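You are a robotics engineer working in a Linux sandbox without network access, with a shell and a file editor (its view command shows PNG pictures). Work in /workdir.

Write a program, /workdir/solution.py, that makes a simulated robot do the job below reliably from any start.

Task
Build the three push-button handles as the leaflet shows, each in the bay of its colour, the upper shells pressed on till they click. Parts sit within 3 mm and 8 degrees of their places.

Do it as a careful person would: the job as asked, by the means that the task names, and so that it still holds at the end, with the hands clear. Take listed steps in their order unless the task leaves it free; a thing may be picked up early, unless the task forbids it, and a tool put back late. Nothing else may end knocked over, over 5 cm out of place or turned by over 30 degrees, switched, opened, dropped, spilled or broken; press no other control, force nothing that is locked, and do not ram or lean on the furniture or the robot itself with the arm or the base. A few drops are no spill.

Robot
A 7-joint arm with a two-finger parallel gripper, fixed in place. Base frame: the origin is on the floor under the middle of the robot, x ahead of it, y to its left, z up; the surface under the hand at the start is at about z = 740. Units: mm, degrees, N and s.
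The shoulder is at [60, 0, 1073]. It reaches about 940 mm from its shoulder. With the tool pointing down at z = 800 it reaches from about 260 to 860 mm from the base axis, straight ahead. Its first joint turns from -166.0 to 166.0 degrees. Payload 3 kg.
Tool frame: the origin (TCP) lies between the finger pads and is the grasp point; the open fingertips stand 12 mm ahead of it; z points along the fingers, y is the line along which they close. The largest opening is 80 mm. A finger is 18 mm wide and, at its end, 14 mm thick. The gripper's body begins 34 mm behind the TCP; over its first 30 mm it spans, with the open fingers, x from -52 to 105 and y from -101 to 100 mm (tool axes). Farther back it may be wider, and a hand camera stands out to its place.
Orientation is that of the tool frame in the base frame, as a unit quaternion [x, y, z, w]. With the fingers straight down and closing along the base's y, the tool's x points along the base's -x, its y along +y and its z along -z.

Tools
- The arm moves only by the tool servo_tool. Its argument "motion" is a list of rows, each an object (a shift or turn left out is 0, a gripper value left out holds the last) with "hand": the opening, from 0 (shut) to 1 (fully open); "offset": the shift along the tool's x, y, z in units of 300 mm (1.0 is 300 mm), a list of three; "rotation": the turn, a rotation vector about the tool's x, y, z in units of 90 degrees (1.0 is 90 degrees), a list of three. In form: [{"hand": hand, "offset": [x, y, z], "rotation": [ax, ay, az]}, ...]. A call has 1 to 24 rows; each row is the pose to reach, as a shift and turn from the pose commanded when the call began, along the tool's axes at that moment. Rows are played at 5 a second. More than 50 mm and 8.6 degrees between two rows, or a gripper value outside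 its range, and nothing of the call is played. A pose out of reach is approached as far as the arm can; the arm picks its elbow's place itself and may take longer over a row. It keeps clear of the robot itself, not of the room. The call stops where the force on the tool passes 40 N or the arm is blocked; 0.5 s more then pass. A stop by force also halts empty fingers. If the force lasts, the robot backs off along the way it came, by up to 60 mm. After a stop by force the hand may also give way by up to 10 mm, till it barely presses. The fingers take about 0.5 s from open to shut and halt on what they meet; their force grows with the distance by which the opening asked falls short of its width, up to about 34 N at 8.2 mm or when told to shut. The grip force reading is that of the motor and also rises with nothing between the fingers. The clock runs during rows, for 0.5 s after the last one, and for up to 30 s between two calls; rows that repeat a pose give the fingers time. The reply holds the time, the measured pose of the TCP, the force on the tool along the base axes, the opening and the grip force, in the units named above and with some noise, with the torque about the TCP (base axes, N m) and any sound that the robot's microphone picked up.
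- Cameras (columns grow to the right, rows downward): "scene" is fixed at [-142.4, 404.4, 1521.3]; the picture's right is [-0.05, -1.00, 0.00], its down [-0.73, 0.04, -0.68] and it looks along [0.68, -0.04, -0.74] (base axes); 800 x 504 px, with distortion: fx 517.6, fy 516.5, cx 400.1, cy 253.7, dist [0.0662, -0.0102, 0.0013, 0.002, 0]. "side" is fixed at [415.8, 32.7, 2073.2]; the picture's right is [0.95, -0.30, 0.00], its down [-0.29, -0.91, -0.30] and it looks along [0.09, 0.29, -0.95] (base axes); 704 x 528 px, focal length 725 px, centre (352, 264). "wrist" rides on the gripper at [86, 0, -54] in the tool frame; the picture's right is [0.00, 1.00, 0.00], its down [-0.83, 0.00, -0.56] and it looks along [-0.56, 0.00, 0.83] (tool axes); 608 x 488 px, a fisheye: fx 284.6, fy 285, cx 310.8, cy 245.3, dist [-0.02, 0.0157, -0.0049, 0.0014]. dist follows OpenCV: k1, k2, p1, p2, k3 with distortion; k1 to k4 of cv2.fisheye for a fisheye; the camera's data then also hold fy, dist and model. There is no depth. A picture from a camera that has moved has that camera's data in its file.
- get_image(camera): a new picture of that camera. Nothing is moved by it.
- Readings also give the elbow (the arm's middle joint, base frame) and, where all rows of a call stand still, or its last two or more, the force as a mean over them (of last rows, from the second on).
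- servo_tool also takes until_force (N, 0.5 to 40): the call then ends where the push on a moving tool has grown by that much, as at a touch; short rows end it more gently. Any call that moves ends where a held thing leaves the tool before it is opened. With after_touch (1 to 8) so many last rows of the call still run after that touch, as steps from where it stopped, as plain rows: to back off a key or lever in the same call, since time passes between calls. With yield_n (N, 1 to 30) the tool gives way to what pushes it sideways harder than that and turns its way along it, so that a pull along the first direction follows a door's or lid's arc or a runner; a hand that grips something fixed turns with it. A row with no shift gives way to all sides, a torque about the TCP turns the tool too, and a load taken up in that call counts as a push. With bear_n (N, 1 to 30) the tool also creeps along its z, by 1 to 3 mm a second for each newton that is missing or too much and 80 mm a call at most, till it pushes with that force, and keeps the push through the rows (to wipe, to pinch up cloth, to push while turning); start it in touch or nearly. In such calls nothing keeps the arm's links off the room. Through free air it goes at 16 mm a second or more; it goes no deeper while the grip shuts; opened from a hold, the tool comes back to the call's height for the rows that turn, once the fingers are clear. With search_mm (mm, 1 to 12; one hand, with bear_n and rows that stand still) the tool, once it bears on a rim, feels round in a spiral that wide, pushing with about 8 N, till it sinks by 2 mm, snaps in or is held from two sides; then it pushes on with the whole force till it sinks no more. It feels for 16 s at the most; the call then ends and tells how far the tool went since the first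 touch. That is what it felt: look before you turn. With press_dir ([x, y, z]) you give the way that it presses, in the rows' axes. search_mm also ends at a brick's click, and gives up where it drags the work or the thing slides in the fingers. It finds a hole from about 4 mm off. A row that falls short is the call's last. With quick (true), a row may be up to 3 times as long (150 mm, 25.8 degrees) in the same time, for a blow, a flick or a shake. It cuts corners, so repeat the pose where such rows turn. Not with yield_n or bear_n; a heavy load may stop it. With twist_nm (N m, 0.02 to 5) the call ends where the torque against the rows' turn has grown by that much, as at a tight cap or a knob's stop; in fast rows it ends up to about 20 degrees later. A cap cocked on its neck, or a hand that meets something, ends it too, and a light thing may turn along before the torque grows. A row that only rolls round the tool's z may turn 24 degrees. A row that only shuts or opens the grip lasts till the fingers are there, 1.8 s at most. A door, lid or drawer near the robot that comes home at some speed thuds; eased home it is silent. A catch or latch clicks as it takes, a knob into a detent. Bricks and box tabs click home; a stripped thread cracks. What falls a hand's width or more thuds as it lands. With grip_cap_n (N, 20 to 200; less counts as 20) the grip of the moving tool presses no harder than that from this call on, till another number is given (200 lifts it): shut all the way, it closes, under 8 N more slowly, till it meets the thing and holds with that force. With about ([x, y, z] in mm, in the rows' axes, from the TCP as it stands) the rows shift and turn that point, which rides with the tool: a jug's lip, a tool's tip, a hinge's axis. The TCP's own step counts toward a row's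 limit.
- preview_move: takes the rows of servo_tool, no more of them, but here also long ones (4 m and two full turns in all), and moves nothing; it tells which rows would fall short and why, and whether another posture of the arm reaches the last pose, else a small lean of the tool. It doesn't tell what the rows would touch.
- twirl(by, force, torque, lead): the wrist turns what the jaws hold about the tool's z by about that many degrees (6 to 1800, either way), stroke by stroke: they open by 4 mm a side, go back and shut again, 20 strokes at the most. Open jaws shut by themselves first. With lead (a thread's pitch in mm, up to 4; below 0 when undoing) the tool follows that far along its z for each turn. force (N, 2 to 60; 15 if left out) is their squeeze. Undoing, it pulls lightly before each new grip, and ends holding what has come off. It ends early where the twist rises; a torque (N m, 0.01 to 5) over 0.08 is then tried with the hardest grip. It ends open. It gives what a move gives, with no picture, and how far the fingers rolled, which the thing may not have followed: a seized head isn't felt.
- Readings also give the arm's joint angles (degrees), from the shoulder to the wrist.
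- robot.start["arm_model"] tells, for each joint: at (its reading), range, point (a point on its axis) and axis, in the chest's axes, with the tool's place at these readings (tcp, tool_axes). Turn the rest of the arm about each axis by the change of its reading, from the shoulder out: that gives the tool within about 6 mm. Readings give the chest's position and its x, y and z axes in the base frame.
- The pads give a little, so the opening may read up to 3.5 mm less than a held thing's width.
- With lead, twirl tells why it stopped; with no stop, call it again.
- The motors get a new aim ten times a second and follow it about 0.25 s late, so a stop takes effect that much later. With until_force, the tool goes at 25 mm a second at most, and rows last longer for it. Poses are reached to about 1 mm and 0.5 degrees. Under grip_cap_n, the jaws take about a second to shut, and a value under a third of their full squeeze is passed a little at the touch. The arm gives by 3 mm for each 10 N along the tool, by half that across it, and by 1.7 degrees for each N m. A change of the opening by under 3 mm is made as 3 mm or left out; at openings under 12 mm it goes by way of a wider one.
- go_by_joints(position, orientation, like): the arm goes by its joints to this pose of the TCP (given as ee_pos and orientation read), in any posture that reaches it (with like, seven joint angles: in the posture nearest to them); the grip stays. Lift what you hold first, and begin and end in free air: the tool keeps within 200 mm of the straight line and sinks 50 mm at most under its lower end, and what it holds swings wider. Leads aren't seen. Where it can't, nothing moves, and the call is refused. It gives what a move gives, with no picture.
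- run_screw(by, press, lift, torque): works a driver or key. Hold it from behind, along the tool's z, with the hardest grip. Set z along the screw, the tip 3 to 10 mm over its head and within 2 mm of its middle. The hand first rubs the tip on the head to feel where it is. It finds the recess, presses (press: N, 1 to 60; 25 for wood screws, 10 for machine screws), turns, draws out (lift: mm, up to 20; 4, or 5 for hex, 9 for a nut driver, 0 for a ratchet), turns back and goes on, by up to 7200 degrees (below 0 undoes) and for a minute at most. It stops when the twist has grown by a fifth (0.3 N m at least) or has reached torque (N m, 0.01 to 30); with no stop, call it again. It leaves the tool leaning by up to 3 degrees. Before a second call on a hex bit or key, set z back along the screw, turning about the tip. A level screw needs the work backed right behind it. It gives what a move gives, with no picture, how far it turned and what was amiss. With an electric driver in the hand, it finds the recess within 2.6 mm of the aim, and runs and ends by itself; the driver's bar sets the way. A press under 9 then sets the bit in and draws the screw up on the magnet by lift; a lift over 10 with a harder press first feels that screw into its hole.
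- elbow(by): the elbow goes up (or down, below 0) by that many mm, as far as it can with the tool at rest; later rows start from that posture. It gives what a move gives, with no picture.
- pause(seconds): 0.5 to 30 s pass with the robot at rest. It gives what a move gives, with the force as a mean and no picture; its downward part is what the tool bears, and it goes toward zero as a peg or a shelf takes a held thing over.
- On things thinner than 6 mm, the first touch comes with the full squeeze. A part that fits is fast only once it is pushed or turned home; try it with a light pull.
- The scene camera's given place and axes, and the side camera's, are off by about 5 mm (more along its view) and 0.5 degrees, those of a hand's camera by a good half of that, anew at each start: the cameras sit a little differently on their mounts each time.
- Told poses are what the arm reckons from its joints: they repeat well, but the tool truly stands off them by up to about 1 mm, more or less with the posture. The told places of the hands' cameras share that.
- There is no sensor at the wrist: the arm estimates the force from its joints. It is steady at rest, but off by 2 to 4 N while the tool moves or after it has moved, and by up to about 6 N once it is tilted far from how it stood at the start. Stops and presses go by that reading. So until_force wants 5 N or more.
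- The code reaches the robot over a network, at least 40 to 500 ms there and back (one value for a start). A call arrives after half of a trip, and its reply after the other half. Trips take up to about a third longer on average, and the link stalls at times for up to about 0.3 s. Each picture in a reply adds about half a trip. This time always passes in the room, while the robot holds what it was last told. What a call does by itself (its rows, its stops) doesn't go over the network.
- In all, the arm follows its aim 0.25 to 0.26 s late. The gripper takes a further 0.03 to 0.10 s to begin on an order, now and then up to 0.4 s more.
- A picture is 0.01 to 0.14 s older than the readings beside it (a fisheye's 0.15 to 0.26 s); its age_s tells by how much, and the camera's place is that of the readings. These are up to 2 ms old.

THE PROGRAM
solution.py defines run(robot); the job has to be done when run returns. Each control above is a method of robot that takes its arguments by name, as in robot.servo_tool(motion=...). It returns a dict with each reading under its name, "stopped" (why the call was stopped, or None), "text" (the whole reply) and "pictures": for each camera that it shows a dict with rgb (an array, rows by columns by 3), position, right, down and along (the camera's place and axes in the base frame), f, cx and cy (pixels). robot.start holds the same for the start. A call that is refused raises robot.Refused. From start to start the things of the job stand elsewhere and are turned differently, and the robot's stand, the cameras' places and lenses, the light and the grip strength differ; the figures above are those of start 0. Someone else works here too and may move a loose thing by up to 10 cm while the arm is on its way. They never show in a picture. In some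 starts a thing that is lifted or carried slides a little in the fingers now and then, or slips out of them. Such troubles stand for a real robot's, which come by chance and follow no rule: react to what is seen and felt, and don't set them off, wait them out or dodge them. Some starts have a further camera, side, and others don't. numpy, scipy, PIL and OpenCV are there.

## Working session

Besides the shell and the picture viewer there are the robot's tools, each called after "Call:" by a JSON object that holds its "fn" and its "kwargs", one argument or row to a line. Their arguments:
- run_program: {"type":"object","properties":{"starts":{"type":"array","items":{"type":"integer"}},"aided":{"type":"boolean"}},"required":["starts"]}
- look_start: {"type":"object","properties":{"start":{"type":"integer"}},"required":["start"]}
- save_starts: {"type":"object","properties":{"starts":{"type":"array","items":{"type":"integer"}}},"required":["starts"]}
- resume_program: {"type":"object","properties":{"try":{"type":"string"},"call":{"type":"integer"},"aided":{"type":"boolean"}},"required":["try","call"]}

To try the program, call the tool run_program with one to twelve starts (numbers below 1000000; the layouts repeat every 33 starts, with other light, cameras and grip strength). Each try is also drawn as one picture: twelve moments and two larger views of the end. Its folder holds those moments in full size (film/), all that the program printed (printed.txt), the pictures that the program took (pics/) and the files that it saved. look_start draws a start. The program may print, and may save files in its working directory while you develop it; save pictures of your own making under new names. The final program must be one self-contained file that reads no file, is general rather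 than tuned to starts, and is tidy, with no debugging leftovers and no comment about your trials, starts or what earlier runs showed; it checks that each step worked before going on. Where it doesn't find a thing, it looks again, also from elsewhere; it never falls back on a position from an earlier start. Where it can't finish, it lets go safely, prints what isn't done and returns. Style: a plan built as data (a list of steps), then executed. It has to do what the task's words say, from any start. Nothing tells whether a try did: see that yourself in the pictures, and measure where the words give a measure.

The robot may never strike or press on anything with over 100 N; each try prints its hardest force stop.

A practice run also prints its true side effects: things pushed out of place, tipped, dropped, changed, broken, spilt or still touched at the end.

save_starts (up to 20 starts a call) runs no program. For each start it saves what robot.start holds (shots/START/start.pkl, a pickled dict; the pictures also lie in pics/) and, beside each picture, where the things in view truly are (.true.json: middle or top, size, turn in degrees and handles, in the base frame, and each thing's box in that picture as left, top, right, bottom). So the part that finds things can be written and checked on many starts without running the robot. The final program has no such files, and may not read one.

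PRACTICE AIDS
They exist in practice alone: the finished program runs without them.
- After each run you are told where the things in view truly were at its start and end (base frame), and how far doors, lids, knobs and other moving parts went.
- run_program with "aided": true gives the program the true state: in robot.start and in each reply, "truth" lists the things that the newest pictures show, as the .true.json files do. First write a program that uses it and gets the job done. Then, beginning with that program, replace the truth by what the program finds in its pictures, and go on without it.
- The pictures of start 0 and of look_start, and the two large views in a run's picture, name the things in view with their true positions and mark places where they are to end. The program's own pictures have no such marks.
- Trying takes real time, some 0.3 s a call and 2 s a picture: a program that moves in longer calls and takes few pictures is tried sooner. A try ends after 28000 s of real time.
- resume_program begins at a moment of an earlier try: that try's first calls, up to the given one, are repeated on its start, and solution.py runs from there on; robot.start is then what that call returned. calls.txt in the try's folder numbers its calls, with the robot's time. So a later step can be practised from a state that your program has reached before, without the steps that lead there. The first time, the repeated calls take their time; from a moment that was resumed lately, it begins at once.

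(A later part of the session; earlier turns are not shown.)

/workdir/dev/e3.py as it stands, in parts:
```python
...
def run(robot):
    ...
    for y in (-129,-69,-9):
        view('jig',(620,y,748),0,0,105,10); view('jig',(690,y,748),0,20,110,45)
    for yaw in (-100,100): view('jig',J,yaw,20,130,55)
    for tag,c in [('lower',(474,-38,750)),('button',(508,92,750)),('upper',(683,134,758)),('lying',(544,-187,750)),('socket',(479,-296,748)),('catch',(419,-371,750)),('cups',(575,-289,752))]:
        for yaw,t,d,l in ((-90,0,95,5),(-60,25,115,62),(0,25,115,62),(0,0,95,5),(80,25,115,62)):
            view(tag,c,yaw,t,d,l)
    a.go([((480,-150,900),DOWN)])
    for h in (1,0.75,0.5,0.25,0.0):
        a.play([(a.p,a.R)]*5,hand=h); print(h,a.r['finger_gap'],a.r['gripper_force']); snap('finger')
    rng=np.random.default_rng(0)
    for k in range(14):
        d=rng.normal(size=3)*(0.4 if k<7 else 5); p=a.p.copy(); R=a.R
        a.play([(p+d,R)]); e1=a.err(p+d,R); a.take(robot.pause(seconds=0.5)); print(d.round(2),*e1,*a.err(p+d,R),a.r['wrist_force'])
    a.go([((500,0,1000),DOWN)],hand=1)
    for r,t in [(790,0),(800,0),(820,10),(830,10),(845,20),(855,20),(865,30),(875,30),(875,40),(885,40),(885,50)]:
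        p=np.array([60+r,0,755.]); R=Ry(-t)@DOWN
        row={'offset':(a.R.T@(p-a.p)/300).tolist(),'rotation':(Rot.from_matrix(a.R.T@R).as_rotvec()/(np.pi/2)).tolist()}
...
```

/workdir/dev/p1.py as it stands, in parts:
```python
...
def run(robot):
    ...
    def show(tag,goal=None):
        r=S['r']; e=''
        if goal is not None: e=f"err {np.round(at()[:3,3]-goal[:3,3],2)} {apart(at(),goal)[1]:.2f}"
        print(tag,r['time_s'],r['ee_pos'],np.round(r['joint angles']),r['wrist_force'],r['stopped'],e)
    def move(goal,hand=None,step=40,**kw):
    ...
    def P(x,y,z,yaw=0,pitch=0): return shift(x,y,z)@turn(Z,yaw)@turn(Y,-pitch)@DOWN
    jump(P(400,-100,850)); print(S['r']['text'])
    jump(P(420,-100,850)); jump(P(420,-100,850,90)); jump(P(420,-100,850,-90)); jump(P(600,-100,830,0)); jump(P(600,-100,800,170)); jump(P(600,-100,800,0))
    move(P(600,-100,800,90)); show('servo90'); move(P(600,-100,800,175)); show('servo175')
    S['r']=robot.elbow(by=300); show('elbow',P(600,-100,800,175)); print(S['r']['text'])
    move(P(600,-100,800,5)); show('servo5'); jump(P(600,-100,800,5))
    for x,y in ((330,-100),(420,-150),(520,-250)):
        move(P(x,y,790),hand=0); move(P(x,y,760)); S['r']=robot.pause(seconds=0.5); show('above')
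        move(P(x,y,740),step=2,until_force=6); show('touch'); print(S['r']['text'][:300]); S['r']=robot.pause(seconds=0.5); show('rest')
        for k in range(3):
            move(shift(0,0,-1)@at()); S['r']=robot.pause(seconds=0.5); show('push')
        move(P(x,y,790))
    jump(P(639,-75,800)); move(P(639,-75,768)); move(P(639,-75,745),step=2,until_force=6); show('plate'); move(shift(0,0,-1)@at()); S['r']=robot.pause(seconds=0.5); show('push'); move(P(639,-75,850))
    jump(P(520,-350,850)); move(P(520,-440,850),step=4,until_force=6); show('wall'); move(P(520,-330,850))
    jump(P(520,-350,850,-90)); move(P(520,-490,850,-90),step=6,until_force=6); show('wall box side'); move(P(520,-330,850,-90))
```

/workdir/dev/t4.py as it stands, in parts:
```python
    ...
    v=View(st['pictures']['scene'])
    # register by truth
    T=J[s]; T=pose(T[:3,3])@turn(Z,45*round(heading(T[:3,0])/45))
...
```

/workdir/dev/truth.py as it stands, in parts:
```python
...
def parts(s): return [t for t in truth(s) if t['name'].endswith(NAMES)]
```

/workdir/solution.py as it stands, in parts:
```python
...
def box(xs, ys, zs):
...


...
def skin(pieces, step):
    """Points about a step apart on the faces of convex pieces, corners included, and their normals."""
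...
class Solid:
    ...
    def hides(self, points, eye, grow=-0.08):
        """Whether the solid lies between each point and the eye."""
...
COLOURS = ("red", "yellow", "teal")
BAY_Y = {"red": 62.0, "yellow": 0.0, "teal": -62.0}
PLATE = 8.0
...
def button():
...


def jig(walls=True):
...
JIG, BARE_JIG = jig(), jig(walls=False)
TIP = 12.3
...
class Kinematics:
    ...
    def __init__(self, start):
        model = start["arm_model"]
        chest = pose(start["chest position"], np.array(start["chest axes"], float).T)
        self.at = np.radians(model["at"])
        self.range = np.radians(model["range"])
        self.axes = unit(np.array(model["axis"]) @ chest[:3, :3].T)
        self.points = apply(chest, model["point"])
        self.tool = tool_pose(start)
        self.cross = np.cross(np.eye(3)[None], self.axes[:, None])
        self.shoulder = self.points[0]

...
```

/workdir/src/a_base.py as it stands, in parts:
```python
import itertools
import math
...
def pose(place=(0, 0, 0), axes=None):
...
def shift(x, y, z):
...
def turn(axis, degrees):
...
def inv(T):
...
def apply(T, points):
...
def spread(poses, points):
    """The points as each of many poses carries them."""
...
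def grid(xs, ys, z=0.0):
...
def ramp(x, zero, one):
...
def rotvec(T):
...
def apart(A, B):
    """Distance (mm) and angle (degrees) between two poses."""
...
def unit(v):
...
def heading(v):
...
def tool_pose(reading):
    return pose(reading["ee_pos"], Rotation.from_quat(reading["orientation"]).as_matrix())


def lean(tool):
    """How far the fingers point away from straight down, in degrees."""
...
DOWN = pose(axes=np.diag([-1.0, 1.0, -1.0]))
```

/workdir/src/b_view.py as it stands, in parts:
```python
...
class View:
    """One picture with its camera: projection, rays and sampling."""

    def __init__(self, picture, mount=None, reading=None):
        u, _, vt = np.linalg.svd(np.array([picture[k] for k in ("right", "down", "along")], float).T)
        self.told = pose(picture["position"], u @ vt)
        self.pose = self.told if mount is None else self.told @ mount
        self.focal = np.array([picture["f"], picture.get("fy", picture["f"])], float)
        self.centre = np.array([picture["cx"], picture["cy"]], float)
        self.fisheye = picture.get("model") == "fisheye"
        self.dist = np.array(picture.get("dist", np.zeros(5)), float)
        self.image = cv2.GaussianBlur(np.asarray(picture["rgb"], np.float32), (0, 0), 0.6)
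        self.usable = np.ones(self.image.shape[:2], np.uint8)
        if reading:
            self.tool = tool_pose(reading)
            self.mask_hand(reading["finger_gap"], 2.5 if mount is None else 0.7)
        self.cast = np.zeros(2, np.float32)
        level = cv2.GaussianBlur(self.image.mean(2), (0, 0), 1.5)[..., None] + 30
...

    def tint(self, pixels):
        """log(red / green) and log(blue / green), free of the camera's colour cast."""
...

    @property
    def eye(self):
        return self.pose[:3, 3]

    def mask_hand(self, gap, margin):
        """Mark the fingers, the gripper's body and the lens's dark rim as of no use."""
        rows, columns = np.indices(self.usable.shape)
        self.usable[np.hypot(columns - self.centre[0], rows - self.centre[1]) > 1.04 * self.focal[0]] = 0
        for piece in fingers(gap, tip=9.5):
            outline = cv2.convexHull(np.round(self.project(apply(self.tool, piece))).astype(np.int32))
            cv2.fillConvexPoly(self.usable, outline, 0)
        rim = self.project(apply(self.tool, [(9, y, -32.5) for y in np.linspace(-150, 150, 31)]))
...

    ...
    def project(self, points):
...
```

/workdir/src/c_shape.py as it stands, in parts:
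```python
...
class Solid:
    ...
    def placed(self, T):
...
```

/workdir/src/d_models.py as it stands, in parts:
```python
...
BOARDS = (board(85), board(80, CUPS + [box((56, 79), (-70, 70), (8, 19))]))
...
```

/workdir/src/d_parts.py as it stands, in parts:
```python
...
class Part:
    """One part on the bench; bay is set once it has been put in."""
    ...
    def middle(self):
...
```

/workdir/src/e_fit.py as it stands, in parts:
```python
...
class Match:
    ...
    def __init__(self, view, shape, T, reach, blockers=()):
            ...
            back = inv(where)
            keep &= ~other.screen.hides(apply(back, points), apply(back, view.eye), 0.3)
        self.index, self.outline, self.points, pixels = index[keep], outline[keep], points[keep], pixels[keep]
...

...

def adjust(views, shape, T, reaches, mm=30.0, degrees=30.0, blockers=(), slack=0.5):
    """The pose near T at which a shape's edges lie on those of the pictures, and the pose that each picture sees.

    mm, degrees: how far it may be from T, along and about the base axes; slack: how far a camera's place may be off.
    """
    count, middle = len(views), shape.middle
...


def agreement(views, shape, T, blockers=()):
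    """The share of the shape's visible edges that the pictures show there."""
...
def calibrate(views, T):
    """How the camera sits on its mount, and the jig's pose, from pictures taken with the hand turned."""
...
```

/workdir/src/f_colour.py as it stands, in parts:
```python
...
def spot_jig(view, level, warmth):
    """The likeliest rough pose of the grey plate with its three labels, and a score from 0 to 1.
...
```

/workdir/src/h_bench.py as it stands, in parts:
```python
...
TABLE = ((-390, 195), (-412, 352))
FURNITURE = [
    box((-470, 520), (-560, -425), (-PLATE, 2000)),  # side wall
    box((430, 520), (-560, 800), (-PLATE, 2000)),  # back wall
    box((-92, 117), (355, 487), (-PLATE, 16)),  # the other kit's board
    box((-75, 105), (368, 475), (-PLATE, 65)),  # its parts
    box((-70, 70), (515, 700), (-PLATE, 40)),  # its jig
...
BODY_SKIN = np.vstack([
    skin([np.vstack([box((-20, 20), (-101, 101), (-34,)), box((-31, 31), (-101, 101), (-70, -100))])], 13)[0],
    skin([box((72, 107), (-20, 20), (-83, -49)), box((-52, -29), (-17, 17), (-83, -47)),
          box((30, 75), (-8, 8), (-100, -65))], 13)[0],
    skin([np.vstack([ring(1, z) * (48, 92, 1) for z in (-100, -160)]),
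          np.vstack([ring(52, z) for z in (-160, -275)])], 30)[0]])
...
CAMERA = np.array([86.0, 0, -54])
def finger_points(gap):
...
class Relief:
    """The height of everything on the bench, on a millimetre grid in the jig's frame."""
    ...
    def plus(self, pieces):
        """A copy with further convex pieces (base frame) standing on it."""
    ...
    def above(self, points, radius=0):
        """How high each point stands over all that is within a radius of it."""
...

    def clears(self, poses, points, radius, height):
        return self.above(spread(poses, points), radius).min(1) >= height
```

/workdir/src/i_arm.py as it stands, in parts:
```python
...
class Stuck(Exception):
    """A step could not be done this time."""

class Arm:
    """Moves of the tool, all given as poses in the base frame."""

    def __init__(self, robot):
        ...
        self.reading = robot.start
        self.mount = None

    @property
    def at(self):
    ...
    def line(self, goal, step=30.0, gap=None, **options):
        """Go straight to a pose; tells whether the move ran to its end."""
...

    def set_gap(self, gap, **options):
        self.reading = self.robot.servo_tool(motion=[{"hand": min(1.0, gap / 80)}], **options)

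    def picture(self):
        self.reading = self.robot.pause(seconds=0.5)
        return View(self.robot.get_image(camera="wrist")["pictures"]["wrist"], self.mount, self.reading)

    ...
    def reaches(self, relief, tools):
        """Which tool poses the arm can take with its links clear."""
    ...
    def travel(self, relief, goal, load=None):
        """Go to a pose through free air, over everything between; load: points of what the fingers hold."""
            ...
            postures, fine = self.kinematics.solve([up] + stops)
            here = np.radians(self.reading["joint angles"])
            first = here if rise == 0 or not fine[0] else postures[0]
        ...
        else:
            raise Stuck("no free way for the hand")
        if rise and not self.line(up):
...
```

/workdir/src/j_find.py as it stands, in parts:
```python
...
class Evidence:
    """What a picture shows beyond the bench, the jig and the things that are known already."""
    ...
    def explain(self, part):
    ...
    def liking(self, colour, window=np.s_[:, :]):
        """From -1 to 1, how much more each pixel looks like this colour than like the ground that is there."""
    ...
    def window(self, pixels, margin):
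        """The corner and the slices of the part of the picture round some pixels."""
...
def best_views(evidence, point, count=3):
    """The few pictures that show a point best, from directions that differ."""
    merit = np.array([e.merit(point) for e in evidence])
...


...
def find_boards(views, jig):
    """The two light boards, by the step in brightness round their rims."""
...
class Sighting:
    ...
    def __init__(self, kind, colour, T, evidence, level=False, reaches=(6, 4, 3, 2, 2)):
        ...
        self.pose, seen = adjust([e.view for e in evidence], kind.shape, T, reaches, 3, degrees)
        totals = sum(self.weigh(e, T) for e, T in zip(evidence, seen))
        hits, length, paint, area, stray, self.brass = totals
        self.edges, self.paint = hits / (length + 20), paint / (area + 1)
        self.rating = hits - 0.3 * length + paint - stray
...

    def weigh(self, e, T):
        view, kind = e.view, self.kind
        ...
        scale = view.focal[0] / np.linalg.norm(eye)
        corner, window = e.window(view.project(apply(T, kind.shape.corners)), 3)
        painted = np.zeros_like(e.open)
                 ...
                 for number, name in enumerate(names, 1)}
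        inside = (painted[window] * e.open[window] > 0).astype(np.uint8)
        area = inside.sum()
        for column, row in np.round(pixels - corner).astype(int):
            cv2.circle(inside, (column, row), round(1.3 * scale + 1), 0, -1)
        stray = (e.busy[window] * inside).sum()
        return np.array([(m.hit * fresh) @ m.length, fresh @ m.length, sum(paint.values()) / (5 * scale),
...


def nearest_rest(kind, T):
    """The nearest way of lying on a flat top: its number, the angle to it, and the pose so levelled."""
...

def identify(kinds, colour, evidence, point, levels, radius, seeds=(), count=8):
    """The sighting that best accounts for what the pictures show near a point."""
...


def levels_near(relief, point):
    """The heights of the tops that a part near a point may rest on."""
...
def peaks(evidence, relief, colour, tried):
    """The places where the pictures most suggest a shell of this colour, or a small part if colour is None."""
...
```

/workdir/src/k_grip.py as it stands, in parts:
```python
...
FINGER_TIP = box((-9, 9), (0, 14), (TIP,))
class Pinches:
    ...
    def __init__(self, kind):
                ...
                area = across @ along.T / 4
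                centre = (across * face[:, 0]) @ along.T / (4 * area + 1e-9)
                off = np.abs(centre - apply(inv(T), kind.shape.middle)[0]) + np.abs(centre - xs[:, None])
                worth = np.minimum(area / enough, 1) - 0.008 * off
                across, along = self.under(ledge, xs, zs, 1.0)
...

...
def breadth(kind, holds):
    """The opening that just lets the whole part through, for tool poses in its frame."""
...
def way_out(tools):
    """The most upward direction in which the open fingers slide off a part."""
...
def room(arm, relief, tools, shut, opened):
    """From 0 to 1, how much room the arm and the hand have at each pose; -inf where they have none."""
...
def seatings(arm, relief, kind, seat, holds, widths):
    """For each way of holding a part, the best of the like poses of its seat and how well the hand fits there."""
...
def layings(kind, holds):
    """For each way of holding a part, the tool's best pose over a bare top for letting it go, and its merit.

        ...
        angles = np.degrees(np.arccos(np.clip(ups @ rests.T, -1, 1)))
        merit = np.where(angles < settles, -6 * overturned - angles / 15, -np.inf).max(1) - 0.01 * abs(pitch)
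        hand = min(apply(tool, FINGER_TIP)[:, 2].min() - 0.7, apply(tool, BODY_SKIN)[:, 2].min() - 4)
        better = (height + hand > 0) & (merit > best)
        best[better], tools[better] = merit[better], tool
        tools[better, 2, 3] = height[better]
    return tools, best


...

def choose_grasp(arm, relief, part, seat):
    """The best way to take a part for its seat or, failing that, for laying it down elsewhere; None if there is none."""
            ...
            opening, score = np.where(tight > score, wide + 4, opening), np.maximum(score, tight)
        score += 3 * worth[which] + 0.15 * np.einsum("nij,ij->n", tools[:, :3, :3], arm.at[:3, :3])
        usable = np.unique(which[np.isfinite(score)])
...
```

```bash
cd /workdir && python3 - <<'E'
import re
p='src/k_grip.py'; s=open(p).read()
s=s.replace("""                centre = (across * face[:, 0]) @ along.T / (4 * area + 1e-9)
                off = np.abs(centre - apply(inv(T), kind.shape.middle)[0]) + np.abs(centre - xs[:, None])
""","""                x, z = ((across * face[:, k]) @ along.T / (4 * area + 1e-9) for k in (0, 2))
                off = np.abs(x - apply(inv(T), kind.shape.middle)[0]) + np.abs(x - xs[:, None]) + np.abs(z - zs - 5) / 2
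""")
s=s.replace("""        merit = np.where(angles < settles, -6 * overturned - angles / 15, -np.inf).max(1) - 0.01 * abs(pitch)
        hand = min(apply(tool, FINGER_TIP)[:, 2].min() - 0.7, apply(tool, BODY_SKIN)[:, 2].min() - 4)
        better = (height + hand > 0) & (merit > best)
        best[better], tools[better] = merit[better], tool
        tools[better, 2, 3] = height[better]
""","""        hand = min(apply(tool, FINGER_TIP)[:, 2].min() - 0.9, apply(tool, BODY_SKIN)[:, 2].min() - 4)
        fall = np.maximum(-hand - height, 0)
        merit = (-6 * overturned - angles / 20 - 8 * (angles > settles)).max(1) - 0.01 * abs(pitch) - 0.6 * fall
        better = merit > best
        best[better], tools[better] = merit[better], tool
        tools[better, 2, 3] = (height + fall)[better]
""")
open(p,'w').write(s)

p='src/b_view.py'; s=open(p).read()
s=s.replace("def __init__(self, picture, mount=None, reading=None):","def __init__(self, picture, mount=None, reading=None, cast=(0, 0)):")
s=s.replace("self.cast = np.zeros(2, np.float32)","self.cast = np.array(cast, np.float32)")
s=s.replace('''    def mask_hand(''','''    def within(self, frame):
        """The same picture with its camera given in another frame."""
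        view = copy.copy(self)
        view.pose = inv(frame) @ self.pose
        return view

    def mask_hand(''')
open(p,'w').write(s)

p='src/a_base.py'; s=open(p).read()
s=s.replace("import itertools","import copy\nimport itertools")
open(p,'w').write(s)

p='src/e_fit.py'; s=open(p).read()
s=s.replace("other.screen.hides(","other.hides(").replace("\n\n\n\ndef adjust","\n\n\ndef adjust")
open(p,'w').write(s)

p='src/i_arm.py'; s=open(p).read()
s=s.replace("        self.mount = None\n","        self.mount, self.cast = None, (0, 0)\n")
s=s.replace('''        return View(self.robot.get_image(camera="wrist")["pictures"]["wrist"], self.mount, self.reading)''','''        return View(self.robot.get_image(camera="wrist")["pictures"]["wrist"], self.mount, self.reading, self.cast)''')
s=s.replace('''    def set_gap(self, gap, **options):
        self.reading = self.robot.servo_tool(motion=[{"hand": min(1.0, gap / 80)}], **options)
''','''    def set_gap(self, *gaps):
        """Move the fingers through these openings in turn."""
        self.reading = self.robot.servo_tool(motion=[{"hand": min(1.0, gap / 80)} for gap in gaps])

    def rise(self, height):
        return self.line(shift(0, 0, height) @ self.at, 12)
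''')
open(p,'w').write(s)

p='src/j_find.py'; s=open(p).read()
s=s.replace("""        totals = sum(self.weigh(e, T) for e, T in zip(evidence, seen))
        hits, length, paint, area, stray, self.brass = totals
""","""        each = np.array([self.weigh(e, T) for e, T in zip(evidence, seen)])
        hits, length, paint, area, stray, self.brass = each.sum(0)
        self.latest = each[-1, 0] / (each[-1, 1] + 20)
""")
s=s.replace("""        inside = (painted[window] * e.open[window] > 0).astype(np.uint8)
""","""        inside = (painted[window] * e.open[window] > 0).astype(np.uint8)
        away = cv2.distanceTransform((painted[window] == 0).astype(np.uint8), cv2.DIST_L2, 3) / scale
        main = self.colour if kind.is_shell else kind.coats[-1 if kind.name != "catch" else 1][0]
        paint["spill"] = -1.5 * np.maximum(e.liking(main, window), 0)[(away > 2) & (away < 5)].sum()
""")
s=s.replace("corner, window = e.window(view.project(apply(T, kind.shape.corners)), 3)","corner, window = e.window(view.project(apply(T, kind.shape.corners)), 5 * scale)")
open(p,'w').write(s)
E
cat > src/l_scout.py <<'E'

# ---------------------------------------------------------------- looking round the bench

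TABLE_LEVEL = 740.0


def looking(yaw, pitch, slant, distance):
    """The tool pose whose camera sees the origin from a distance, along a line slanted from the vertical."""
    axes = turn(Z, yaw) @ turn(Y, -pitch) @ DOWN
    sight = apply(turn(Z, yaw) @ turn(Y, -slant), -Z)
    return pose(-distance * sight - apply(axes, CAMERA)) @ axes


CLOSE_LOOKS = np.array([looking(yaw, pitch, slant, distance) for yaw in range(0, 360, 30) for distance in (110, 140, 190)
                        for pitch, slant in ((0, 0), (0, 20), (0, 38), (20, 20), (20, 45), (-20, 0), (32, 50))])
TURNED_LOOKS = [looking(yaw, pitch, slant, 170) for yaw, pitch, slant in (
    (-80, -15, 10), (-80, 20, 42), (0, 20, 42), (80, 20, 42), (80, -15, 10), (165, 0, 30))]
SURVEY = [(x, y, -PLATE) for k, x in enumerate((-270, -120, 20)) for y in (300, 150, 0, -150, -290)[::(-1) ** k]]


class Scout:
    """Finds the jig, the boards and the parts, and keeps track of them."""

    def __init__(self, arm):
        self.arm = arm
        self.jig, self.ground, self.boards, self.parts = None, None, [], []

    def set_jig(self, T):
        self.jig = pose(T[:3, 3]) @ turn(Z, heading(T[:3, 0]))
        furniture = [apply(self.jig, piece) for piece in FURNITURE] + JIG.placed(self.jig)
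        self.ground = Relief(self.jig).plus(furniture + [p for shape, T in self.boards for p in shape.placed(T)])

    def relief(self, *without):
        return self.ground.plus(piece for part in self.parts if part not in without for piece in part.pieces)

    def blanket(self):
        """The relief with room left for parts that may lie anywhere."""
        return self.relief().plus([apply(self.jig, box(*TABLE, (-PLATE, 26)))])

    def look(self, relief, tools):
        """A picture from the first of these poses that the hand can get to; None if there is none."""
        for tool in tools:
            if self.arm.reaches(relief, tool[None])[0]:
                try:
                    self.arm.travel(relief, tool)
                    return self.arm.picture()
                except NoWay:
                    pass
        return None

    def look_at(self, point, seen=(), near=None):
        """A close picture of a point from a direction that differs from those of the views seen."""
        relief, tools, near = self.blanket(), pose(point) @ CLOSE_LOOKS, self.arm.at if near is None else near
        sights = spread(tools, CAMERA[None])[:, 0] - point
        score = room(self.arm, relief, tools, self.arm.gap, self.arm.gap) - np.linalg.norm(sights, axis=1) / 60
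        score += 0.3 * np.einsum("nij,ij->n", tools[:, :3, :3], near[:3, :3]) + 2 * unit(sights)[:, 2] * (not seen)
        for view in seen:
            score += 3 * ramp(np.linalg.norm(unit(sights) - unit(view.eye - point), axis=1), 0, 0.65)
        view = self.look(relief, [tools[k] for k in np.argsort(-score)[:12] if np.isfinite(score[k])])
        if view is None:
            raise Stuck("no place to look from")
        return view

    def jig_sightings(self):
        """Rough poses of the jig from the fixed cameras, from the hand's camera and from new pictures."""
        robot = self.arm.robot
        for fresh in (False, True):
            for camera in sorted(robot.start["pictures"]):
                picture = (robot.get_image(camera=camera) if fresh else robot.start)["pictures"][camera]
                score, T = spot_jig_in(View(picture))
                if score > 0.55:
                    yield T
            for angle in (40, 0, 80, -40):
                tool = turn(Z, angle) @ shift(400, 0, TABLE_LEVEL + 340) @ DOWN
                if fresh and self.arm.line(tool):
                    score, T = spot_jig_in(self.arm.picture())
                    if score > 0.55:
                        yield T

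    def find_jig(self):
        """Find the jig, and learn from it how the hand's camera sits and which colour cast it has."""
        self.arm.mount, self.arm.cast = None, (0, 0)
        for rough in self.jig_sightings():
            self.set_jig(rough)
            view = self.look(self.blanket(), [self.jig @ looking(yaw, 0, 20, 230) for yaw in (0, 60, -60)])
            score, T = spot_jig_in(view) if view else (0, None)
            if score < 0.55:
                continue
            self.set_jig(adjust([view], JIG, T, (10, 8, 6, 4, 3, 2), (30, 30, 1), (0.1, 0.1, 10), slack=0.01)[0])
            relief = self.blanket()
            views = [view] + [v for v in (self.look(relief, [self.jig @ tool]) for tool in TURNED_LOOKS) if v]
            mount, T = calibrate(views, self.jig)
            if len(views) > 3 and agreement(views, JIG, T) > 0.45:
                self.set_jig(T)
                plate = apply(T, grid(np.arange(-36, 57, 4), np.arange(-92, 93, 4)).reshape(-1, 3))
                self.arm.mount = mount
                self.arm.cast = np.median(np.vstack([v.tint(v.project(plate)) for v in views]), 0)
                return
        raise Stuck("the jig is not to be seen")

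    def pictures_of(self, places, height):
        relief, views = self.blanket(), []
        for place in places:
            ways = ((0, 0, 0), (0, 15, 8), (40, 0, 15), (-40, 0, 15), (0, 20, 25), (0, 20, 40))
            views.append(self.look(relief, [self.jig @ pose(place) @ looking(*way, height) for way in ways]))
        return [view for view in views if view]

    def survey(self):
        """Look over the whole bench and note the boards and all loose parts anew."""
        views = self.pictures_of(SURVEY, 175)
        self.boards = find_boards(views, self.jig)
        self.set_jig(self.jig)
        self.parts = [part for part in self.parts if part.bay]
        self.search(views)

    def missing(self, colour):
        """The shells of a colour, or the small parts if colour is None, that are not all accounted for."""
        known = [part.kind for part in self.parts if part.colour == colour]
        return [kind for kind in (SHELLS if colour else INNARDS) if known.count(kind) < (1 if colour else 3)]

    def search(self, views, centre=None, radius=np.inf):
        """Find the missing parts in these views, with a closer look where they leave doubt."""
        evidence = [Evidence(view, self.jig, self.boards, self.parts) for view in views]

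        def note(sighting):
            self.parts.append(Part(sighting.kind, sighting.colour, sighting.pose))
            for e in evidence:
                e.explain(self.parts[-1])

        for colour in COLOURS + (None,):
            tried, doubtful = [], []
            while self.missing(colour) and len(tried) < (4 if colour else 18):
                places = [p for _, p in peaks(evidence, self.ground, colour, tried)
                          if centre is None or np.linalg.norm(p - centre) < radius]
                if not places:
                    break
                tried.append(places[0])
                near = best_views(evidence, places[0], 4)
                if near:
                    kinds = self.missing(colour) if colour else INNARDS
                    sighting = identify(kinds, colour, near, places[0], levels_near(self.ground, places[0]), 11)
                    if sighting.clear:
                        note(sighting)
                    else:
                        doubtful.append(sighting)
            for sighting in sorted(doubtful, key=lambda s: -s.rating)[:8]:
                point = apply(sighting.pose, sighting.kind.shape.middle)
                if self.missing(colour) and all(np.linalg.norm(part.middle - point) > 12 for part in self.parts):
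                    closer = [self.look_at(point)]
                    closer.append(self.look_at(point, closer))
                    sighting = self.sight(self.missing(colour) if colour else INNARDS, colour, closer, point, 10)
                    if sighting.fair:
                        note(sighting)

    def sight(self, kinds, colour, views, point, radius, part=None):
        """What some close views show near a point; part: the one that is expected there."""
        others = [other for other in self.parts if other is not part]
        evidence = [Evidence(view, self.jig, self.boards, others) for view in views]
        levels = levels_near(self.relief(part), point)
        return identify(kinds, colour, evidence, point, levels, radius, [part.pose] if part else ())

    def confirm(self, part, views):
        """Correct a loose part's pose from close views; if it is not there, look for it and raise Stuck."""
        sighting = self.sight([part.kind], part.colour, views, part.middle, 8, part)
        if not sighting.fair:
            self.lose(part, part.middle)
            raise Stuck("the part was not where it had been")
        part.pose = sighting.pose

    def lose(self, part, point):
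        """Forget where a part was and look for it round a point."""
        self.parts.remove(part)
        x, y, _ = apply(inv(self.jig), point)
        around = [(np.clip(x + dx, -330, 90), np.clip(y + dy, -340, 320), -PLATE)
                  for dx, dy in ((-70, -65), (-70, 65), (40, 65), (40, -65))]
        self.search(self.pictures_of(around, 165), point, 170)

    def register(self, view, held=()):
        """The shift and turn by which the jig is seen to stand off its place from this posture of the arm."""
        blockers = [(part.kind.shape, part.pose) for part in self.parts if np.linalg.norm(part.middle - self.jig[:3, 3]) < 170]
        T = adjust([view], JIG, self.jig, (5, 4, 3, 2, 2), 1.5, 0.2, blockers + list(held), 0.01)[0]
        return T @ inv(self.jig)

    def seated(self, kind, bay):
        return next((part for part in self.parts if part.kind is kind and part.bay == bay), None)

    def seat(self, kind, bay):
        """The pose that a part has in its bay, going by the parts that are there already."""
        lower, catch = self.seated(KINDS["lower"], bay), self.seated(KINDS["catch"], bay)
        if kind.name == "lower" or lower is None:
            return self.jig @ shift(0, BAY_Y[bay], 0) @ kind.seat
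        T = lower.pose @ kind.seat
        if kind.name == "button" and catch:
            T = pose((catch.pose - T)[:3, 3] * (0.6, 0.6, 0)) @ T
        return T

    def measure(self, part, bay, views):
        """The pose of a part that should sit in a bay, and how well the views bear it out."""
        views = [view.within(self.register(view)) for view in views]
        blockers = [(JIG, self.jig)] + [
            (other.kind.shape.screen if other.kind.name == "lower" else other.kind.shape, other.pose)
            for other in self.parts if other.bay and other is not part]
        T = adjust(views, part.kind.shape, part.pose, (5, 4, 3, 2, 2), 2, 4, blockers, 0.2)[0]
        return T, agreement(views, part.kind.shape, T, blockers)
E
cat > src/m_job.py <<'E'

# ---------------------------------------------------------------- handling the parts

LIFT = 36.0


class Builder:
    """Takes the parts and puts them into their bays."""

    def __init__(self, robot):
        self.arm = Arm(robot)
        self.scout = Scout(self.arm)
        self.part = self.hold = self.width = None

    def over(self, grasp):
        """The pose in free air from which the hand sets out for a grasp."""
        relief, points = self.scout.relief(), finger_points(grasp.opening)
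        for height in (26, 34, 44, 56):
            tool = pose(height * way_out(grasp.tool)) @ grasp.tool
            if relief.clears(tool[None], points, 6, 8)[0]:
                break
        return tool

    def aim(self, part, seat):
        """Look at a part from close by until a grasp is settled on, and end above it; None if there is no grasp."""
        arm, scout = self.arm, self.scout
        grasp = choose_grasp(arm, scout.relief(part), part, seat)
        views = [scout.look_at(part.middle, near=grasp.tool if grasp else None)]
        for _ in range(3):
            if grasp:
                arm.set_gap(grasp.opening)
            view = scout.look(scout.relief(), [self.over(grasp)]) if grasp else None
            views.append(view or scout.look_at(part.middle, views))
            scout.confirm(part, views[-3:])
            grasp = choose_grasp(arm, scout.relief(part), part, seat)
            if grasp is None or (view and np.all(np.less(apart(self.over(grasp), arm.at), (20, 22)))):
                return grasp
        arm.set_gap(grasp.opening)
        arm.travel(scout.relief(), self.over(grasp))
        return grasp

    def take(self, part, grasp):
        """Close the fingers on a part and lift it."""
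        arm, start = self.arm, self.over(grasp)
        arm.line(start, gap=grasp.opening)
        arm.line(pose(12 * way_out(grasp.tool)) @ grasp.tool, 6, until_force=8)
        if not arm.reading["stopped"]:
            arm.line(grasp.tool, 3, until_force=8)
        if apart(arm.at, grasp.tool)[0] > 2.5:
            arm.line(start, 12)
            raise Stuck("the fingers met something beside the part")
        arm.set_gap(grasp.width + 3, grasp.width - 2, 0, 0)
        if not grasp.width - 5 < arm.gap < (grasp.width + 1.5 if grasp.firm else grasp.opening):
            arm.set_gap(grasp.opening, grasp.opening)
            arm.line(start, 12)
            raise Stuck("the fingers did not close on the part as planned")
        off = apply(inv(grasp.tool), arm.at[:3, 3])
        self.part, self.hold, self.width = part, grasp.hold @ shift(off[0], 0, off[2]), arm.gap
        self.scout.parts.remove(part)
        part.bay = None
        arm.rise(LIFT)
        self.check_grip()

    def check_grip(self):
        """If the part has left the fingers, look for it and raise Stuck."""
        if self.part and self.arm.gap < self.width - 5.5:
            part, point = self.let_go(), self.arm.at[:3, 3].copy()
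            point[2] = TABLE_LEVEL + 10
            self.arm.rise(30)
            self.arm.set_gap(40)
            self.scout.lose(part, point)
            raise Stuck("the part slipped out of the fingers")

    def let_go(self):
        """Note that the fingers no longer hold their part."""
        part, self.part = self.part, None
        part.pose = self.arm.at @ inv(self.hold)
        self.scout.parts.append(part)
        return part

    def carry(self, goal):
        load = apply(inv(self.hold), self.part.kind.skin[::3])
        try:
            self.arm.travel(self.scout.relief(), goal, load)
        finally:
            self.check_grip()

    def see_hold(self, view):
        """Correct from a picture how the part sits between the pads."""
        shape, views = self.part.kind.shape, [view.within(view.tool)]
        T = adjust(views, shape, inv(self.hold), (5, 4, 3, 2, 2), (1.0, 0.3, 0.5), (0.5, 1.5, 0.5), slack=0.01)[0]
        self.seen = agreement(views, shape, T)
        self.hold = inv(T)

    def release(self, opening):
        self.arm.set_gap(self.width + 3, opening, opening)
        part = self.let_go()
        self.arm.rise(LIFT)
        return part

    def lay_down(self):
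        """Lay the held part on a free place in easy reach, as nearly upright as the hand can turn it."""
        arm, scout, kind = self.arm, self.scout, self.part.kind
        relief, tool = scout.relief(), layings(kind, self.hold[None])[0][0]
        tool = pose(-apply(tool @ inv(self.hold), kind.shape.middle) * (1, 1, 0)) @ tool
        spots = grid(np.arange(-320, 131, 15), np.arange(-285, 286, 15), -PLATE).reshape(-1, 3)
        free = np.minimum(relief.free_radius(spots) - kind.shape.radius, 55)
        spots = apply(scout.jig, spots)
        reach = np.linalg.norm((spots - arm.kinematics.shoulder)[:, :2], axis=1)
        merit = free / 10 - np.linalg.norm(spots - arm.at[:3, 3], axis=1) / 150 - np.maximum(np.abs(reach - 530) - 70, 0) / 25
        best = np.argsort(-merit)[:40:2]
        tools = np.array([pose(spots[k]) @ turn(Z, yaw) @ tool for k in best for yaw in range(0, 360, 30)])
        opening = min(breadth(kind, self.hold[None])[0] + 12, 80)
        score = room(arm, relief, shift(0, 0, 1) @ tools, self.width, opening) + np.repeat(merit[best], 12)
        score += 0.1 * np.einsum("nij,ij->n", tools[:, :3, :3], arm.at[:3, :3])
        if not np.isfinite(score.max()):
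            raise Stuck("no free place to lay a part down")
        goal = tools[score.argmax()]
        self.carry(shift(0, 0, LIFT) @ goal)
        arm.line(shift(0, 0, 8) @ goal, 6, until_force=8)
        if not arm.reading["stopped"]:
            arm.line(shift(0, 0, -1) @ goal, 2, until_force=6)
        self.check_grip()
        part = self.release(opening)
        levelled = nearest_rest(kind, part.pose)[2]
        part.pose = shift(0, 0, spots[0, 2] - apply(levelled, kind.shape.corners)[:, 2].min()) @ levelled

    def insert(self, bay):
        """Bring the held part over its bay, lower it into its seat and let go."""
        arm, scout, kind = self.arm, self.scout, self.part.kind
        relief, width = scout.relief(), np.array([self.width])
        seat = seatings(arm, relief, kind, scout.seat(kind, bay), self.hold[None], width)[0][0]
        depth = -relief.above(apply(seat, kind.skin), 2).min()
        self.carry(shift(0, 0, depth + 12) @ seat @ self.hold)
        view = arm.picture()
        self.check_grip()
        self.see_hold(view)
        goal = scout.register(view, [(kind.shape, view.tool @ inv(self.hold))]) @ seat @ self.hold
        arm.line(shift(0, 0, depth + 4) @ goal, 6)
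        arm.line(shift(0, 0, depth + 1) @ goal, 6)
        arm.line(shift(0, 0, -1.5) @ goal, 2, until_force=8)
        self.check_grip()
        part = self.release(breadth(kind, self.hold[None])[0] + 5)
        part.bay = bay
        part.pose = seat
        views = [arm.picture()]
        views.append(scout.look_at(part.middle, views))
        T, seen = scout.measure(part, bay, views)
        part.pose = pose(np.r_[T[:2, 3], seat[2, 3]]) @ turn(Z, heading((seat if kind.is_round else T)[:3, 0]))

    def set_aside(self, part):
        grasp = self.aim(part, None)
        if grasp is None:
            raise Stuck("no way to take a part that is in the way")
        self.take(part, grasp)
        self.lay_down()

    def in_the_way(self, bays):
        """The loose parts that lie in these bays or in the fingers' room beside them."""
        back = inv(self.scout.jig)
        return [part for part in self.scout.parts if not part.bay and any(
            (np.abs(apply(back @ part.pose, part.kind.skin)[:, :2] - (0, BAY_Y[bay])) < (48, 44)).all(1).any()
            for bay in bays)]

    def find_jig(self):
        self.scout.find_jig()

    def survey(self):
        self.scout.survey()

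    def clear_jig(self):
        for part in sorted(self.in_the_way(COLOURS), key=lambda part: -part.middle[2]):
            self.set_aside(part)

    def fit(self, name, bay):
        """Put a part of this kind into a bay."""
        scout, kind = self.scout, KINDS[name]
        for _ in range(4):
            if scout.seated(kind, bay):
                return
            loose = [p for p in scout.parts if p.kind is kind and not p.bay and p.colour in (None, bay)]
            if not loose:
                scout.survey()
                raise Stuck("the part is not to be seen")
            part = min(loose, key=lambda p: np.linalg.norm(p.middle - self.arm.at[:3, 3]))
            for other in self.in_the_way([bay]):
                if other is not part:
                    self.set_aside(other)
            grasp = self.aim(part, scout.seat(kind, bay))
            if grasp is None:
                raise Stuck("no way to take the part")
            self.take(part, grasp)
            if grasp.direct:
                self.insert(bay)
            else:
                self.lay_down()
        if not scout.seated(kind, bay):
            raise Stuck("the part could not be turned upright")

    def press(self, bay):
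        """Press the upper shell home with the shut fingers, beside its button."""
        arm, scout = self.arm, self.scout
        relief, top = scout.relief(), scout.seat(KINDS["upper"], bay) @ shift(-7, 0, 15 + TIP)
        tools = np.array([top @ turn(Z, yaw) @ DOWN for yaw in (0, 180)])
        nearness = np.einsum("nij,ij->n", tools[:, :3, :3], arm.at[:3, :3])
        tool = tools[np.where(arm.reaches(relief, tools), nearness, -9).argmax()]
        arm.travel(relief, shift(0, 0, 18) @ tool)
        arm.set_gap(0, 0)
        arm.line(shift(0, 0, 5) @ tool, 4, until_force=8)
        arm.line(shift(0, 0, -11) @ tool, 1.5, until_force=33)
        arm.line(shift(0, 0, 30) @ tool, 12)

    def recover(self):
        """Get the hand empty and into free air."""
        if self.part:
            self.lay_down()

    def park(self):
        self.arm.rise(90)
        self.arm.set_gap(80)


# ---------------------------------------------------------------- the plan

TRIES = 5
PLAN = [("find the jig", Builder.find_jig, ()),
        ("find the parts", Builder.survey, ()),
        ("clear the jig", Builder.clear_jig, ())]
PLAN += [(f"fit the {name} in the {bay} bay", Builder.fit, (name, bay))
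         for name in ("lower", "socket", "catch", "button") for bay in COLOURS]
PLAN += [step for bay in COLOURS for step in ((f"fit the upper shell in the {bay} bay", Builder.fit, ("upper", bay)),
                                              (f"press the {bay} handle shut", Builder.press, (bay,)))]
PLAN += [("take the hand away", Builder.park, ())]


def run(robot):
    builder = Builder(robot)
    for name, action, arguments in PLAN:
        for _ in range(TRIES):
            try:
                action(builder, *arguments)
                break
            except Stuck as why:
                print(f"{name}: {why}")
                builder.recover()
        else:
            print(f"not done: {name}")
E
python3 - <<'E'
p='/workdir/src/f_colour.py'; s=open(p).read()
s=s.rstrip()+'''


def spot_jig_in(view):
    return max((spot_jig(view, TABLE_LEVEL, warmth) for warmth in (0.06, 0.18)), key=lambda found: found[0])

'''
open(p,'w').write(s)
p='/workdir/src/h_bench.py'; s=open(p).read()
s=s.replace('''    def clears(self''','''    def free_radius(self, spots):
        """How far it is from spots of the bare table (jig's frame) to the nearest thing."""
        distance = cv2.distanceTransform((self.heights < 0.5 - PLATE).astype(np.uint8), cv2.DIST_L2, 5)
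        return distance[tuple((spots[:, :2] - self.ORIGIN).astype(int).T)]

    def clears(self''')
open(p,'w').write(s)
p='/workdir/src/i_arm.py'; s=open(p).read()
s=s.replace('''class Arm:''','''class NoWay(Stuck):
    """The hand has no free way to a pose, and has not moved."""


class Arm:''').replace('raise Stuck("no free way for the hand")','raise NoWay("no free way for the hand")')
open(p,'w').write(s)
p='/workdir/src/j_find.py'; s=open(p).read()
s=s.replace('''    def weigh(self''','''    @property
    def clear(self):
        """Good enough to go by without a closer look."""
        return self.edges > 0.48 and self.rating > 150

    @property
    def fair(self):
        """Good enough to go by after a close look."""
        return self.edges > 0.4 and self.latest > 0.3 and self.rating > 80

    def weigh(self''')
open(p,'w').write(s)
E
cat > dev/trace.py <<'E'

# ---- development tracing
import pickle, time as _time, traceback
_LOG=[]; _f=open('trace.txt','w'); _N=[0]; _ROBOT=[None]
np.set_printoptions(precision=2,suppress=True,linewidth=200)
def _say(*a): print('[%d]'%_N[0],*a,file=_f,flush=True)
def _p(T,J=None):
    if J is not None: T=inv(J)@T
    return '%s yaw %.1f tilt %.1f'%(T[:3,3],heading(T[:3,0]),np.degrees(np.arccos(np.clip(T[2,2],-1,1))))
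class _Spy:
    def __init__(s,r): s.r=r; s.start=r.start; s.Refused=r.Refused
    def __getattr__(s,name):
        def call(**k):
            try: out=getattr(s.r,name)(**k)
            except s.Refused as e:
                _say('REFUSED',name,e); _LOG.append((name,k,str(e))); raise
            _N[0]+=1
            lite={q:v for q,v in out.items() if q!='pictures'}
            if out.get('pictures'):
                lite['pictures']={c:{q:v for q,v in p.items() if q!='rgb'} for c,p in out['pictures'].items()}
                for c,p in out['pictures'].items(): p['call']=_N[0]
            _LOG.append((name,k,lite))
            odd=[l for l in out.get('text','').split('\n') if l and l.split(':')[0] not in ('time_s','ee_pos','orientation','wrist_force','mean force','moment','finger_gap','gripper_force','joint angles','elbow','chest position','chest axes')]
            if name!='get_image' and (out.get('stopped') or odd or 'until_force' in k and k['until_force']!=8): _say('   ',name,'stop:',out.get('stopped'),odd,out['ee_pos'],'F',out['wrist_force'],'gap',out['finger_gap'])
            return out
        return call
_vi=View.__init__
def _view_init(s,picture,*a,**k): _vi(s,picture,*a,**k); s.call=picture.get('call',0)
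View.__init__=_view_init
_EV=[]
def _wrap(owner,name,show,before=None):
    old=owner[name] if isinstance(owner,dict) else getattr(owner,name)
    def new(*a,**k):
        t=_time.process_time(); pre=before(*a,**k) if before else None
        out=old(*a,**k); text=show(out,pre,*a,**k)
        if text is not None: _say(name,text,'(%.1fs)'%(_time.process_time()-t))
        return out
    if isinstance(owner,dict): owner[name]=new
    else: setattr(owner,name,new)
_B=[None]
def _state():
    sc=_B[0].scout
    return dict(jig=sc.jig,mount=_B[0].arm.mount,cast=_B[0].arm.cast,boards=[(BOARDS.index(b),T) for b,T in sc.boards],parts=[(p.kind.name,p.colour,p.pose,p.bay) for p in sc.parts])
def _ev(kind,**k): _EV.append(dict(_state(),event=kind,call=_N[0],**k))
def _s_ident(o,pre,kinds,colour,evidence,point,levels,radius,seeds=(),*a,**k):
    _ev('identify',kinds=[q.name for q in kinds],colour=colour,views=[e.view.call for e in evidence],point=point,levels=levels,radius=radius,seeds=seeds,found=(o.kind.name,o.pose))
    return '%s %s %s mid %s r %.0f e %.2f/%.2f p %.2f b %.0f %s views %s'%('CLEAR' if o.clear else 'fair' if o.fair else 'POOR',colour,o.kind.name,apply(o.pose,o.kind.shape.middle).round(1),o.rating,o.edges,o.latest,o.paint,o.brass,_p(o.pose).split(']')[1],[e.view.call for e in evidence])
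_wrap(globals(),'identify',_s_ident)
def _s_grasp(g,pre,arm,relief,part,seat):
    _ev('grasp',part=(part.kind.name,part.colour,part.pose),seat=seat,at=arm.at)
    return None if 0 else 'NONE' if g is None else '%s direct %s firm %s w %.0f open %.0f lean %.0f roll %.0f yaw %.0f tip %s'%(part.kind.name,g.direct,g.firm,g.width,g.opening,lean(g.tool),np.degrees(np.arcsin(g.tool[2,1])),heading(g.tool[:3,0]),apply(g.hold,(0,0,TIP)))
_wrap(globals(),'choose_grasp',_s_grasp)
_wrap(Scout,'register',lambda o,pre,s,*a,**k:'%s yaw %.2f'%(apply(inv(s.jig)@o@s.jig,(0,0,0)),heading(o[:3,0])))
def _s_measure(o,pre,s,part,bay,views,*a,**k):
    _ev('measure',part=(part.kind.name,part.colour,pre),bay=bay,views=[v.call for v in views],found=o)
    return '%s %s off %s agree %s'%(part.kind.name,bay,_p(o[0],s.jig@shift(0,BAY_Y[bay],0)@part.kind.seat),np.array(o[1:]))
_wrap(Scout,'measure',_s_measure,lambda s,part,*a,**k:part.pose)
def _s_hold(o,pre,s,view,*a,**k):
    _ev('hold',part=s.part.kind.name,before=pre,after=s.hold,views=[view.call])
    D=inv(s.hold)@pre
    return 'moved %s rot %s agree %.2f gap %.1f'%(apply(inv(s.hold),s.part.kind.shape.middle)-apply(inv(pre),s.part.kind.shape.middle),np.degrees(rotvec(D)),getattr(s,'seen',o or 0),s.arm.gap)
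_wrap(Builder,'see_hold',_s_hold,lambda s,*a,**k:s.hold)
_wrap(Builder,'take',lambda o,pre,s,part,g:'gap %.1f'%s.arm.gap)
_wrap(Builder,'let_go',lambda o,pre,s:'%s at %s F %s'%(o.kind.name,_p(o.pose,s.scout.jig),s.arm.reading['wrist_force']))
_wrap(Scout,'lose',lambda o,pre,s,part,point:'%s at %s'%(part.kind.name,point))
_wrap(Scout,'find_jig',lambda o,pre,s:_p(s.jig))
_wrap(Scout,'search',lambda o,pre,s,*a,**k:'known %d missing %s'%(len(s.parts),[(c,q.name) for c in COLOURS+(None,) for q in s.missing(c)]))
_bi=Builder.__init__
def _binit(s,r): _bi(s,r); _B[0]=s
Builder.__init__=_binit
def _step(name,action):
    def go(*a):
        _say('=====',name,'t=%.0f'%_B[0].arm.reading['time_s'])
        try: return action(*a)
        except Stuck as e: _say('STUCK',e); raise
    return go
PLAN=[(n,_step(n,a),g) for n,a,g in PLAN]
_run=run
def run(robot):
    try: _run(_Spy(robot))
    except Exception: _say(traceback.format_exc()); raise
    finally:
        _say('end t=%.0f cpu %.0f'%(_B[0].arm.reading['time_s'],_time.process_time()))
        pickle.dump(({k:v for k,v in robot.start.items() if k!='pictures'},_LOG,_EV),open('trace.pkl','wb'))
E
dev/build.sh dev/trace.py && cd /tmp && time python3 -c "exec(open('/workdir/solution.py').read())"
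```

```text
1919 solution.py
real	0m3.659s
user	0m2.566s
sys	0m0.116s
```

Call:
{"fn": "run_program", "kwargs": {
  "starts": [0]
}}

```text
start 0: the program ran to its end; ended at 820 s after 437 calls; force stops 0; side effects: none; picture: runs/010_start0/film.png
truly, at the start (base frame, mm): red lower shell middle [454.0, 350.0, 747.0], turned 175.0 degrees; metal shaft socket middle [473.0, 581.0, 754.0], turned -99.0 degrees; white catch middle [550.0, 578.0, 749.0], turned 93.0 degrees; black push button middle [569.0, 248.0, 750.0], turned -113.0 degrees; yellow lower shell middle [350.0, 384.0, 747.0], turned 137.0 degrees; metal shaft socket middle [630.0, 174.0, 748.0], turned 5.0 degrees; white catch middle [782.0, 217.0, 749.0], turned 107.0 degrees; black push button middle [697.0, 489.0, 750.0], turned 102.0 degrees; teal lower shell middle [264.0, 642.0, 756.0], turned 118.0 degrees; metal shaft socket middle [801.0, 366.0, 748.0], turned -150.0 degrees; white catch middle [634.0, 504.0, 749.0], turned 52.0 degrees; black push button middle [498.0, 478.0, 758.0], turned -4.0 degrees; red upper shell middle [385.0, 631.0, 758.0], turned -137.0 degrees; yellow upper shell middle [216.0, 477.0, 749.0], turned -131.0 degrees; teal upper shell middle [520.0, 652.0, 753.0], turned 133.0 degrees
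truly, at the end (base frame, mm): red lower shell middle [454.0, 350.0, 747.0], turned 175.0 degrees; metal shaft socket middle [473.0, 581.0, 754.0], turned -99.0 degrees; white catch middle [550.0, 578.0, 749.0], turned 93.0 degrees; black push button middle [569.0, 248.0, 750.0], turned -113.0 degrees; yellow lower shell middle [350.0, 384.0, 747.0], turned 137.0 degrees; metal shaft socket middle [630.0, 174.0, 748.0], turned 5.0 degrees; white catch middle [782.0, 217.0, 749.0], turned 107.0 degrees; black push button middle [697.0, 489.0, 750.0], turned 102.0 degrees; teal lower shell middle [264.0, 642.0, 756.0], turned 118.0 degrees; metal shaft socket middle [801.0, 366.0, 748.0], turned -150.0 degrees; white catch middle [634.0, 504.0, 749.0], turned 52.0 degrees; black push button middle [495.0, 243.0, 750.0], turned 1.0 degrees; red upper shell middle [385.0, 631.0, 758.0], turned -137.0 degrees; yellow upper shell middle [506.0, 470.0, 757.0], turned -44.0 degrees; teal upper shell middle [550.0, 426.0, 757.0], turned -45.0 degrees; button board middle [665.0, 325.0, 749.0], turned -45.0 degrees
bay: no place to look from
fit the socket in the teal bay: no place to look from
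fit the socket in the teal bay: no place to look from
fit the socket in the teal bay: no place to look from
not done: fit the socket in the teal bay
fit the catch in the red bay: no place to look from
fit the catch in the red bay: no place to look from
fit the catch in the red bay: no place to look from
fit the catch in the red bay: no place to look from
fit the catch in the red bay: no place to look from
not done: fit the catch in the red bay
fit the catch in the yellow bay: no place to look from
fit the catch in the yellow bay: no place to look from
fit the catch in the yellow bay: no place to look from
fit the catch in the yellow bay: no place to look from
fit the catch in the yellow bay: no place to look from
not done: fit the catch in the yellow bay
fit the catch in the teal bay: no place to look from
fit the catch in the teal bay: no place to look from
fit the catch in the teal bay: no place to look from
fit the catch in the teal bay: no place to look from
fit the catch in the teal bay: no place to look from
not done: fit the catch in the teal bay
fit the button in the red bay: no place to look from
fit the button in the red bay: no place to look from
fit the button in the red bay: no place to look from
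fit the button in the red bay: no place to look from
fit the button in the red bay: no place to look from
not done: fit the button in the red bay
fit the button in the yellow bay: no place to look from
fit the button in the yellow bay: no place to look from
fit the button in the yellow bay: no place to look from
fit the button in the yellow bay: no place to look from
fit the button in the yellow bay: no place to look from
not done: fit the button in the yellow bay
fit the button in the teal bay: no place to look from
fit the button in the teal bay: no place to look from
fit the button in the teal bay: no place to look from
fit the button in the teal bay: no place to look from
fit the button in the teal bay: no place to look from
not done: fit the button in the teal bay
fit the upper shell in the red bay: no place to look from
fit the upper shell in the red bay: no place to look from
fit the upper shell in the red bay: no place to look from
fit the upper shell in the red bay: no place to look from
fit the upper shell in the red bay: no place to look from
not done: fit the upper shell in the red bay
fit the upper shell in the yellow bay: the part slipped out of the fingers
```

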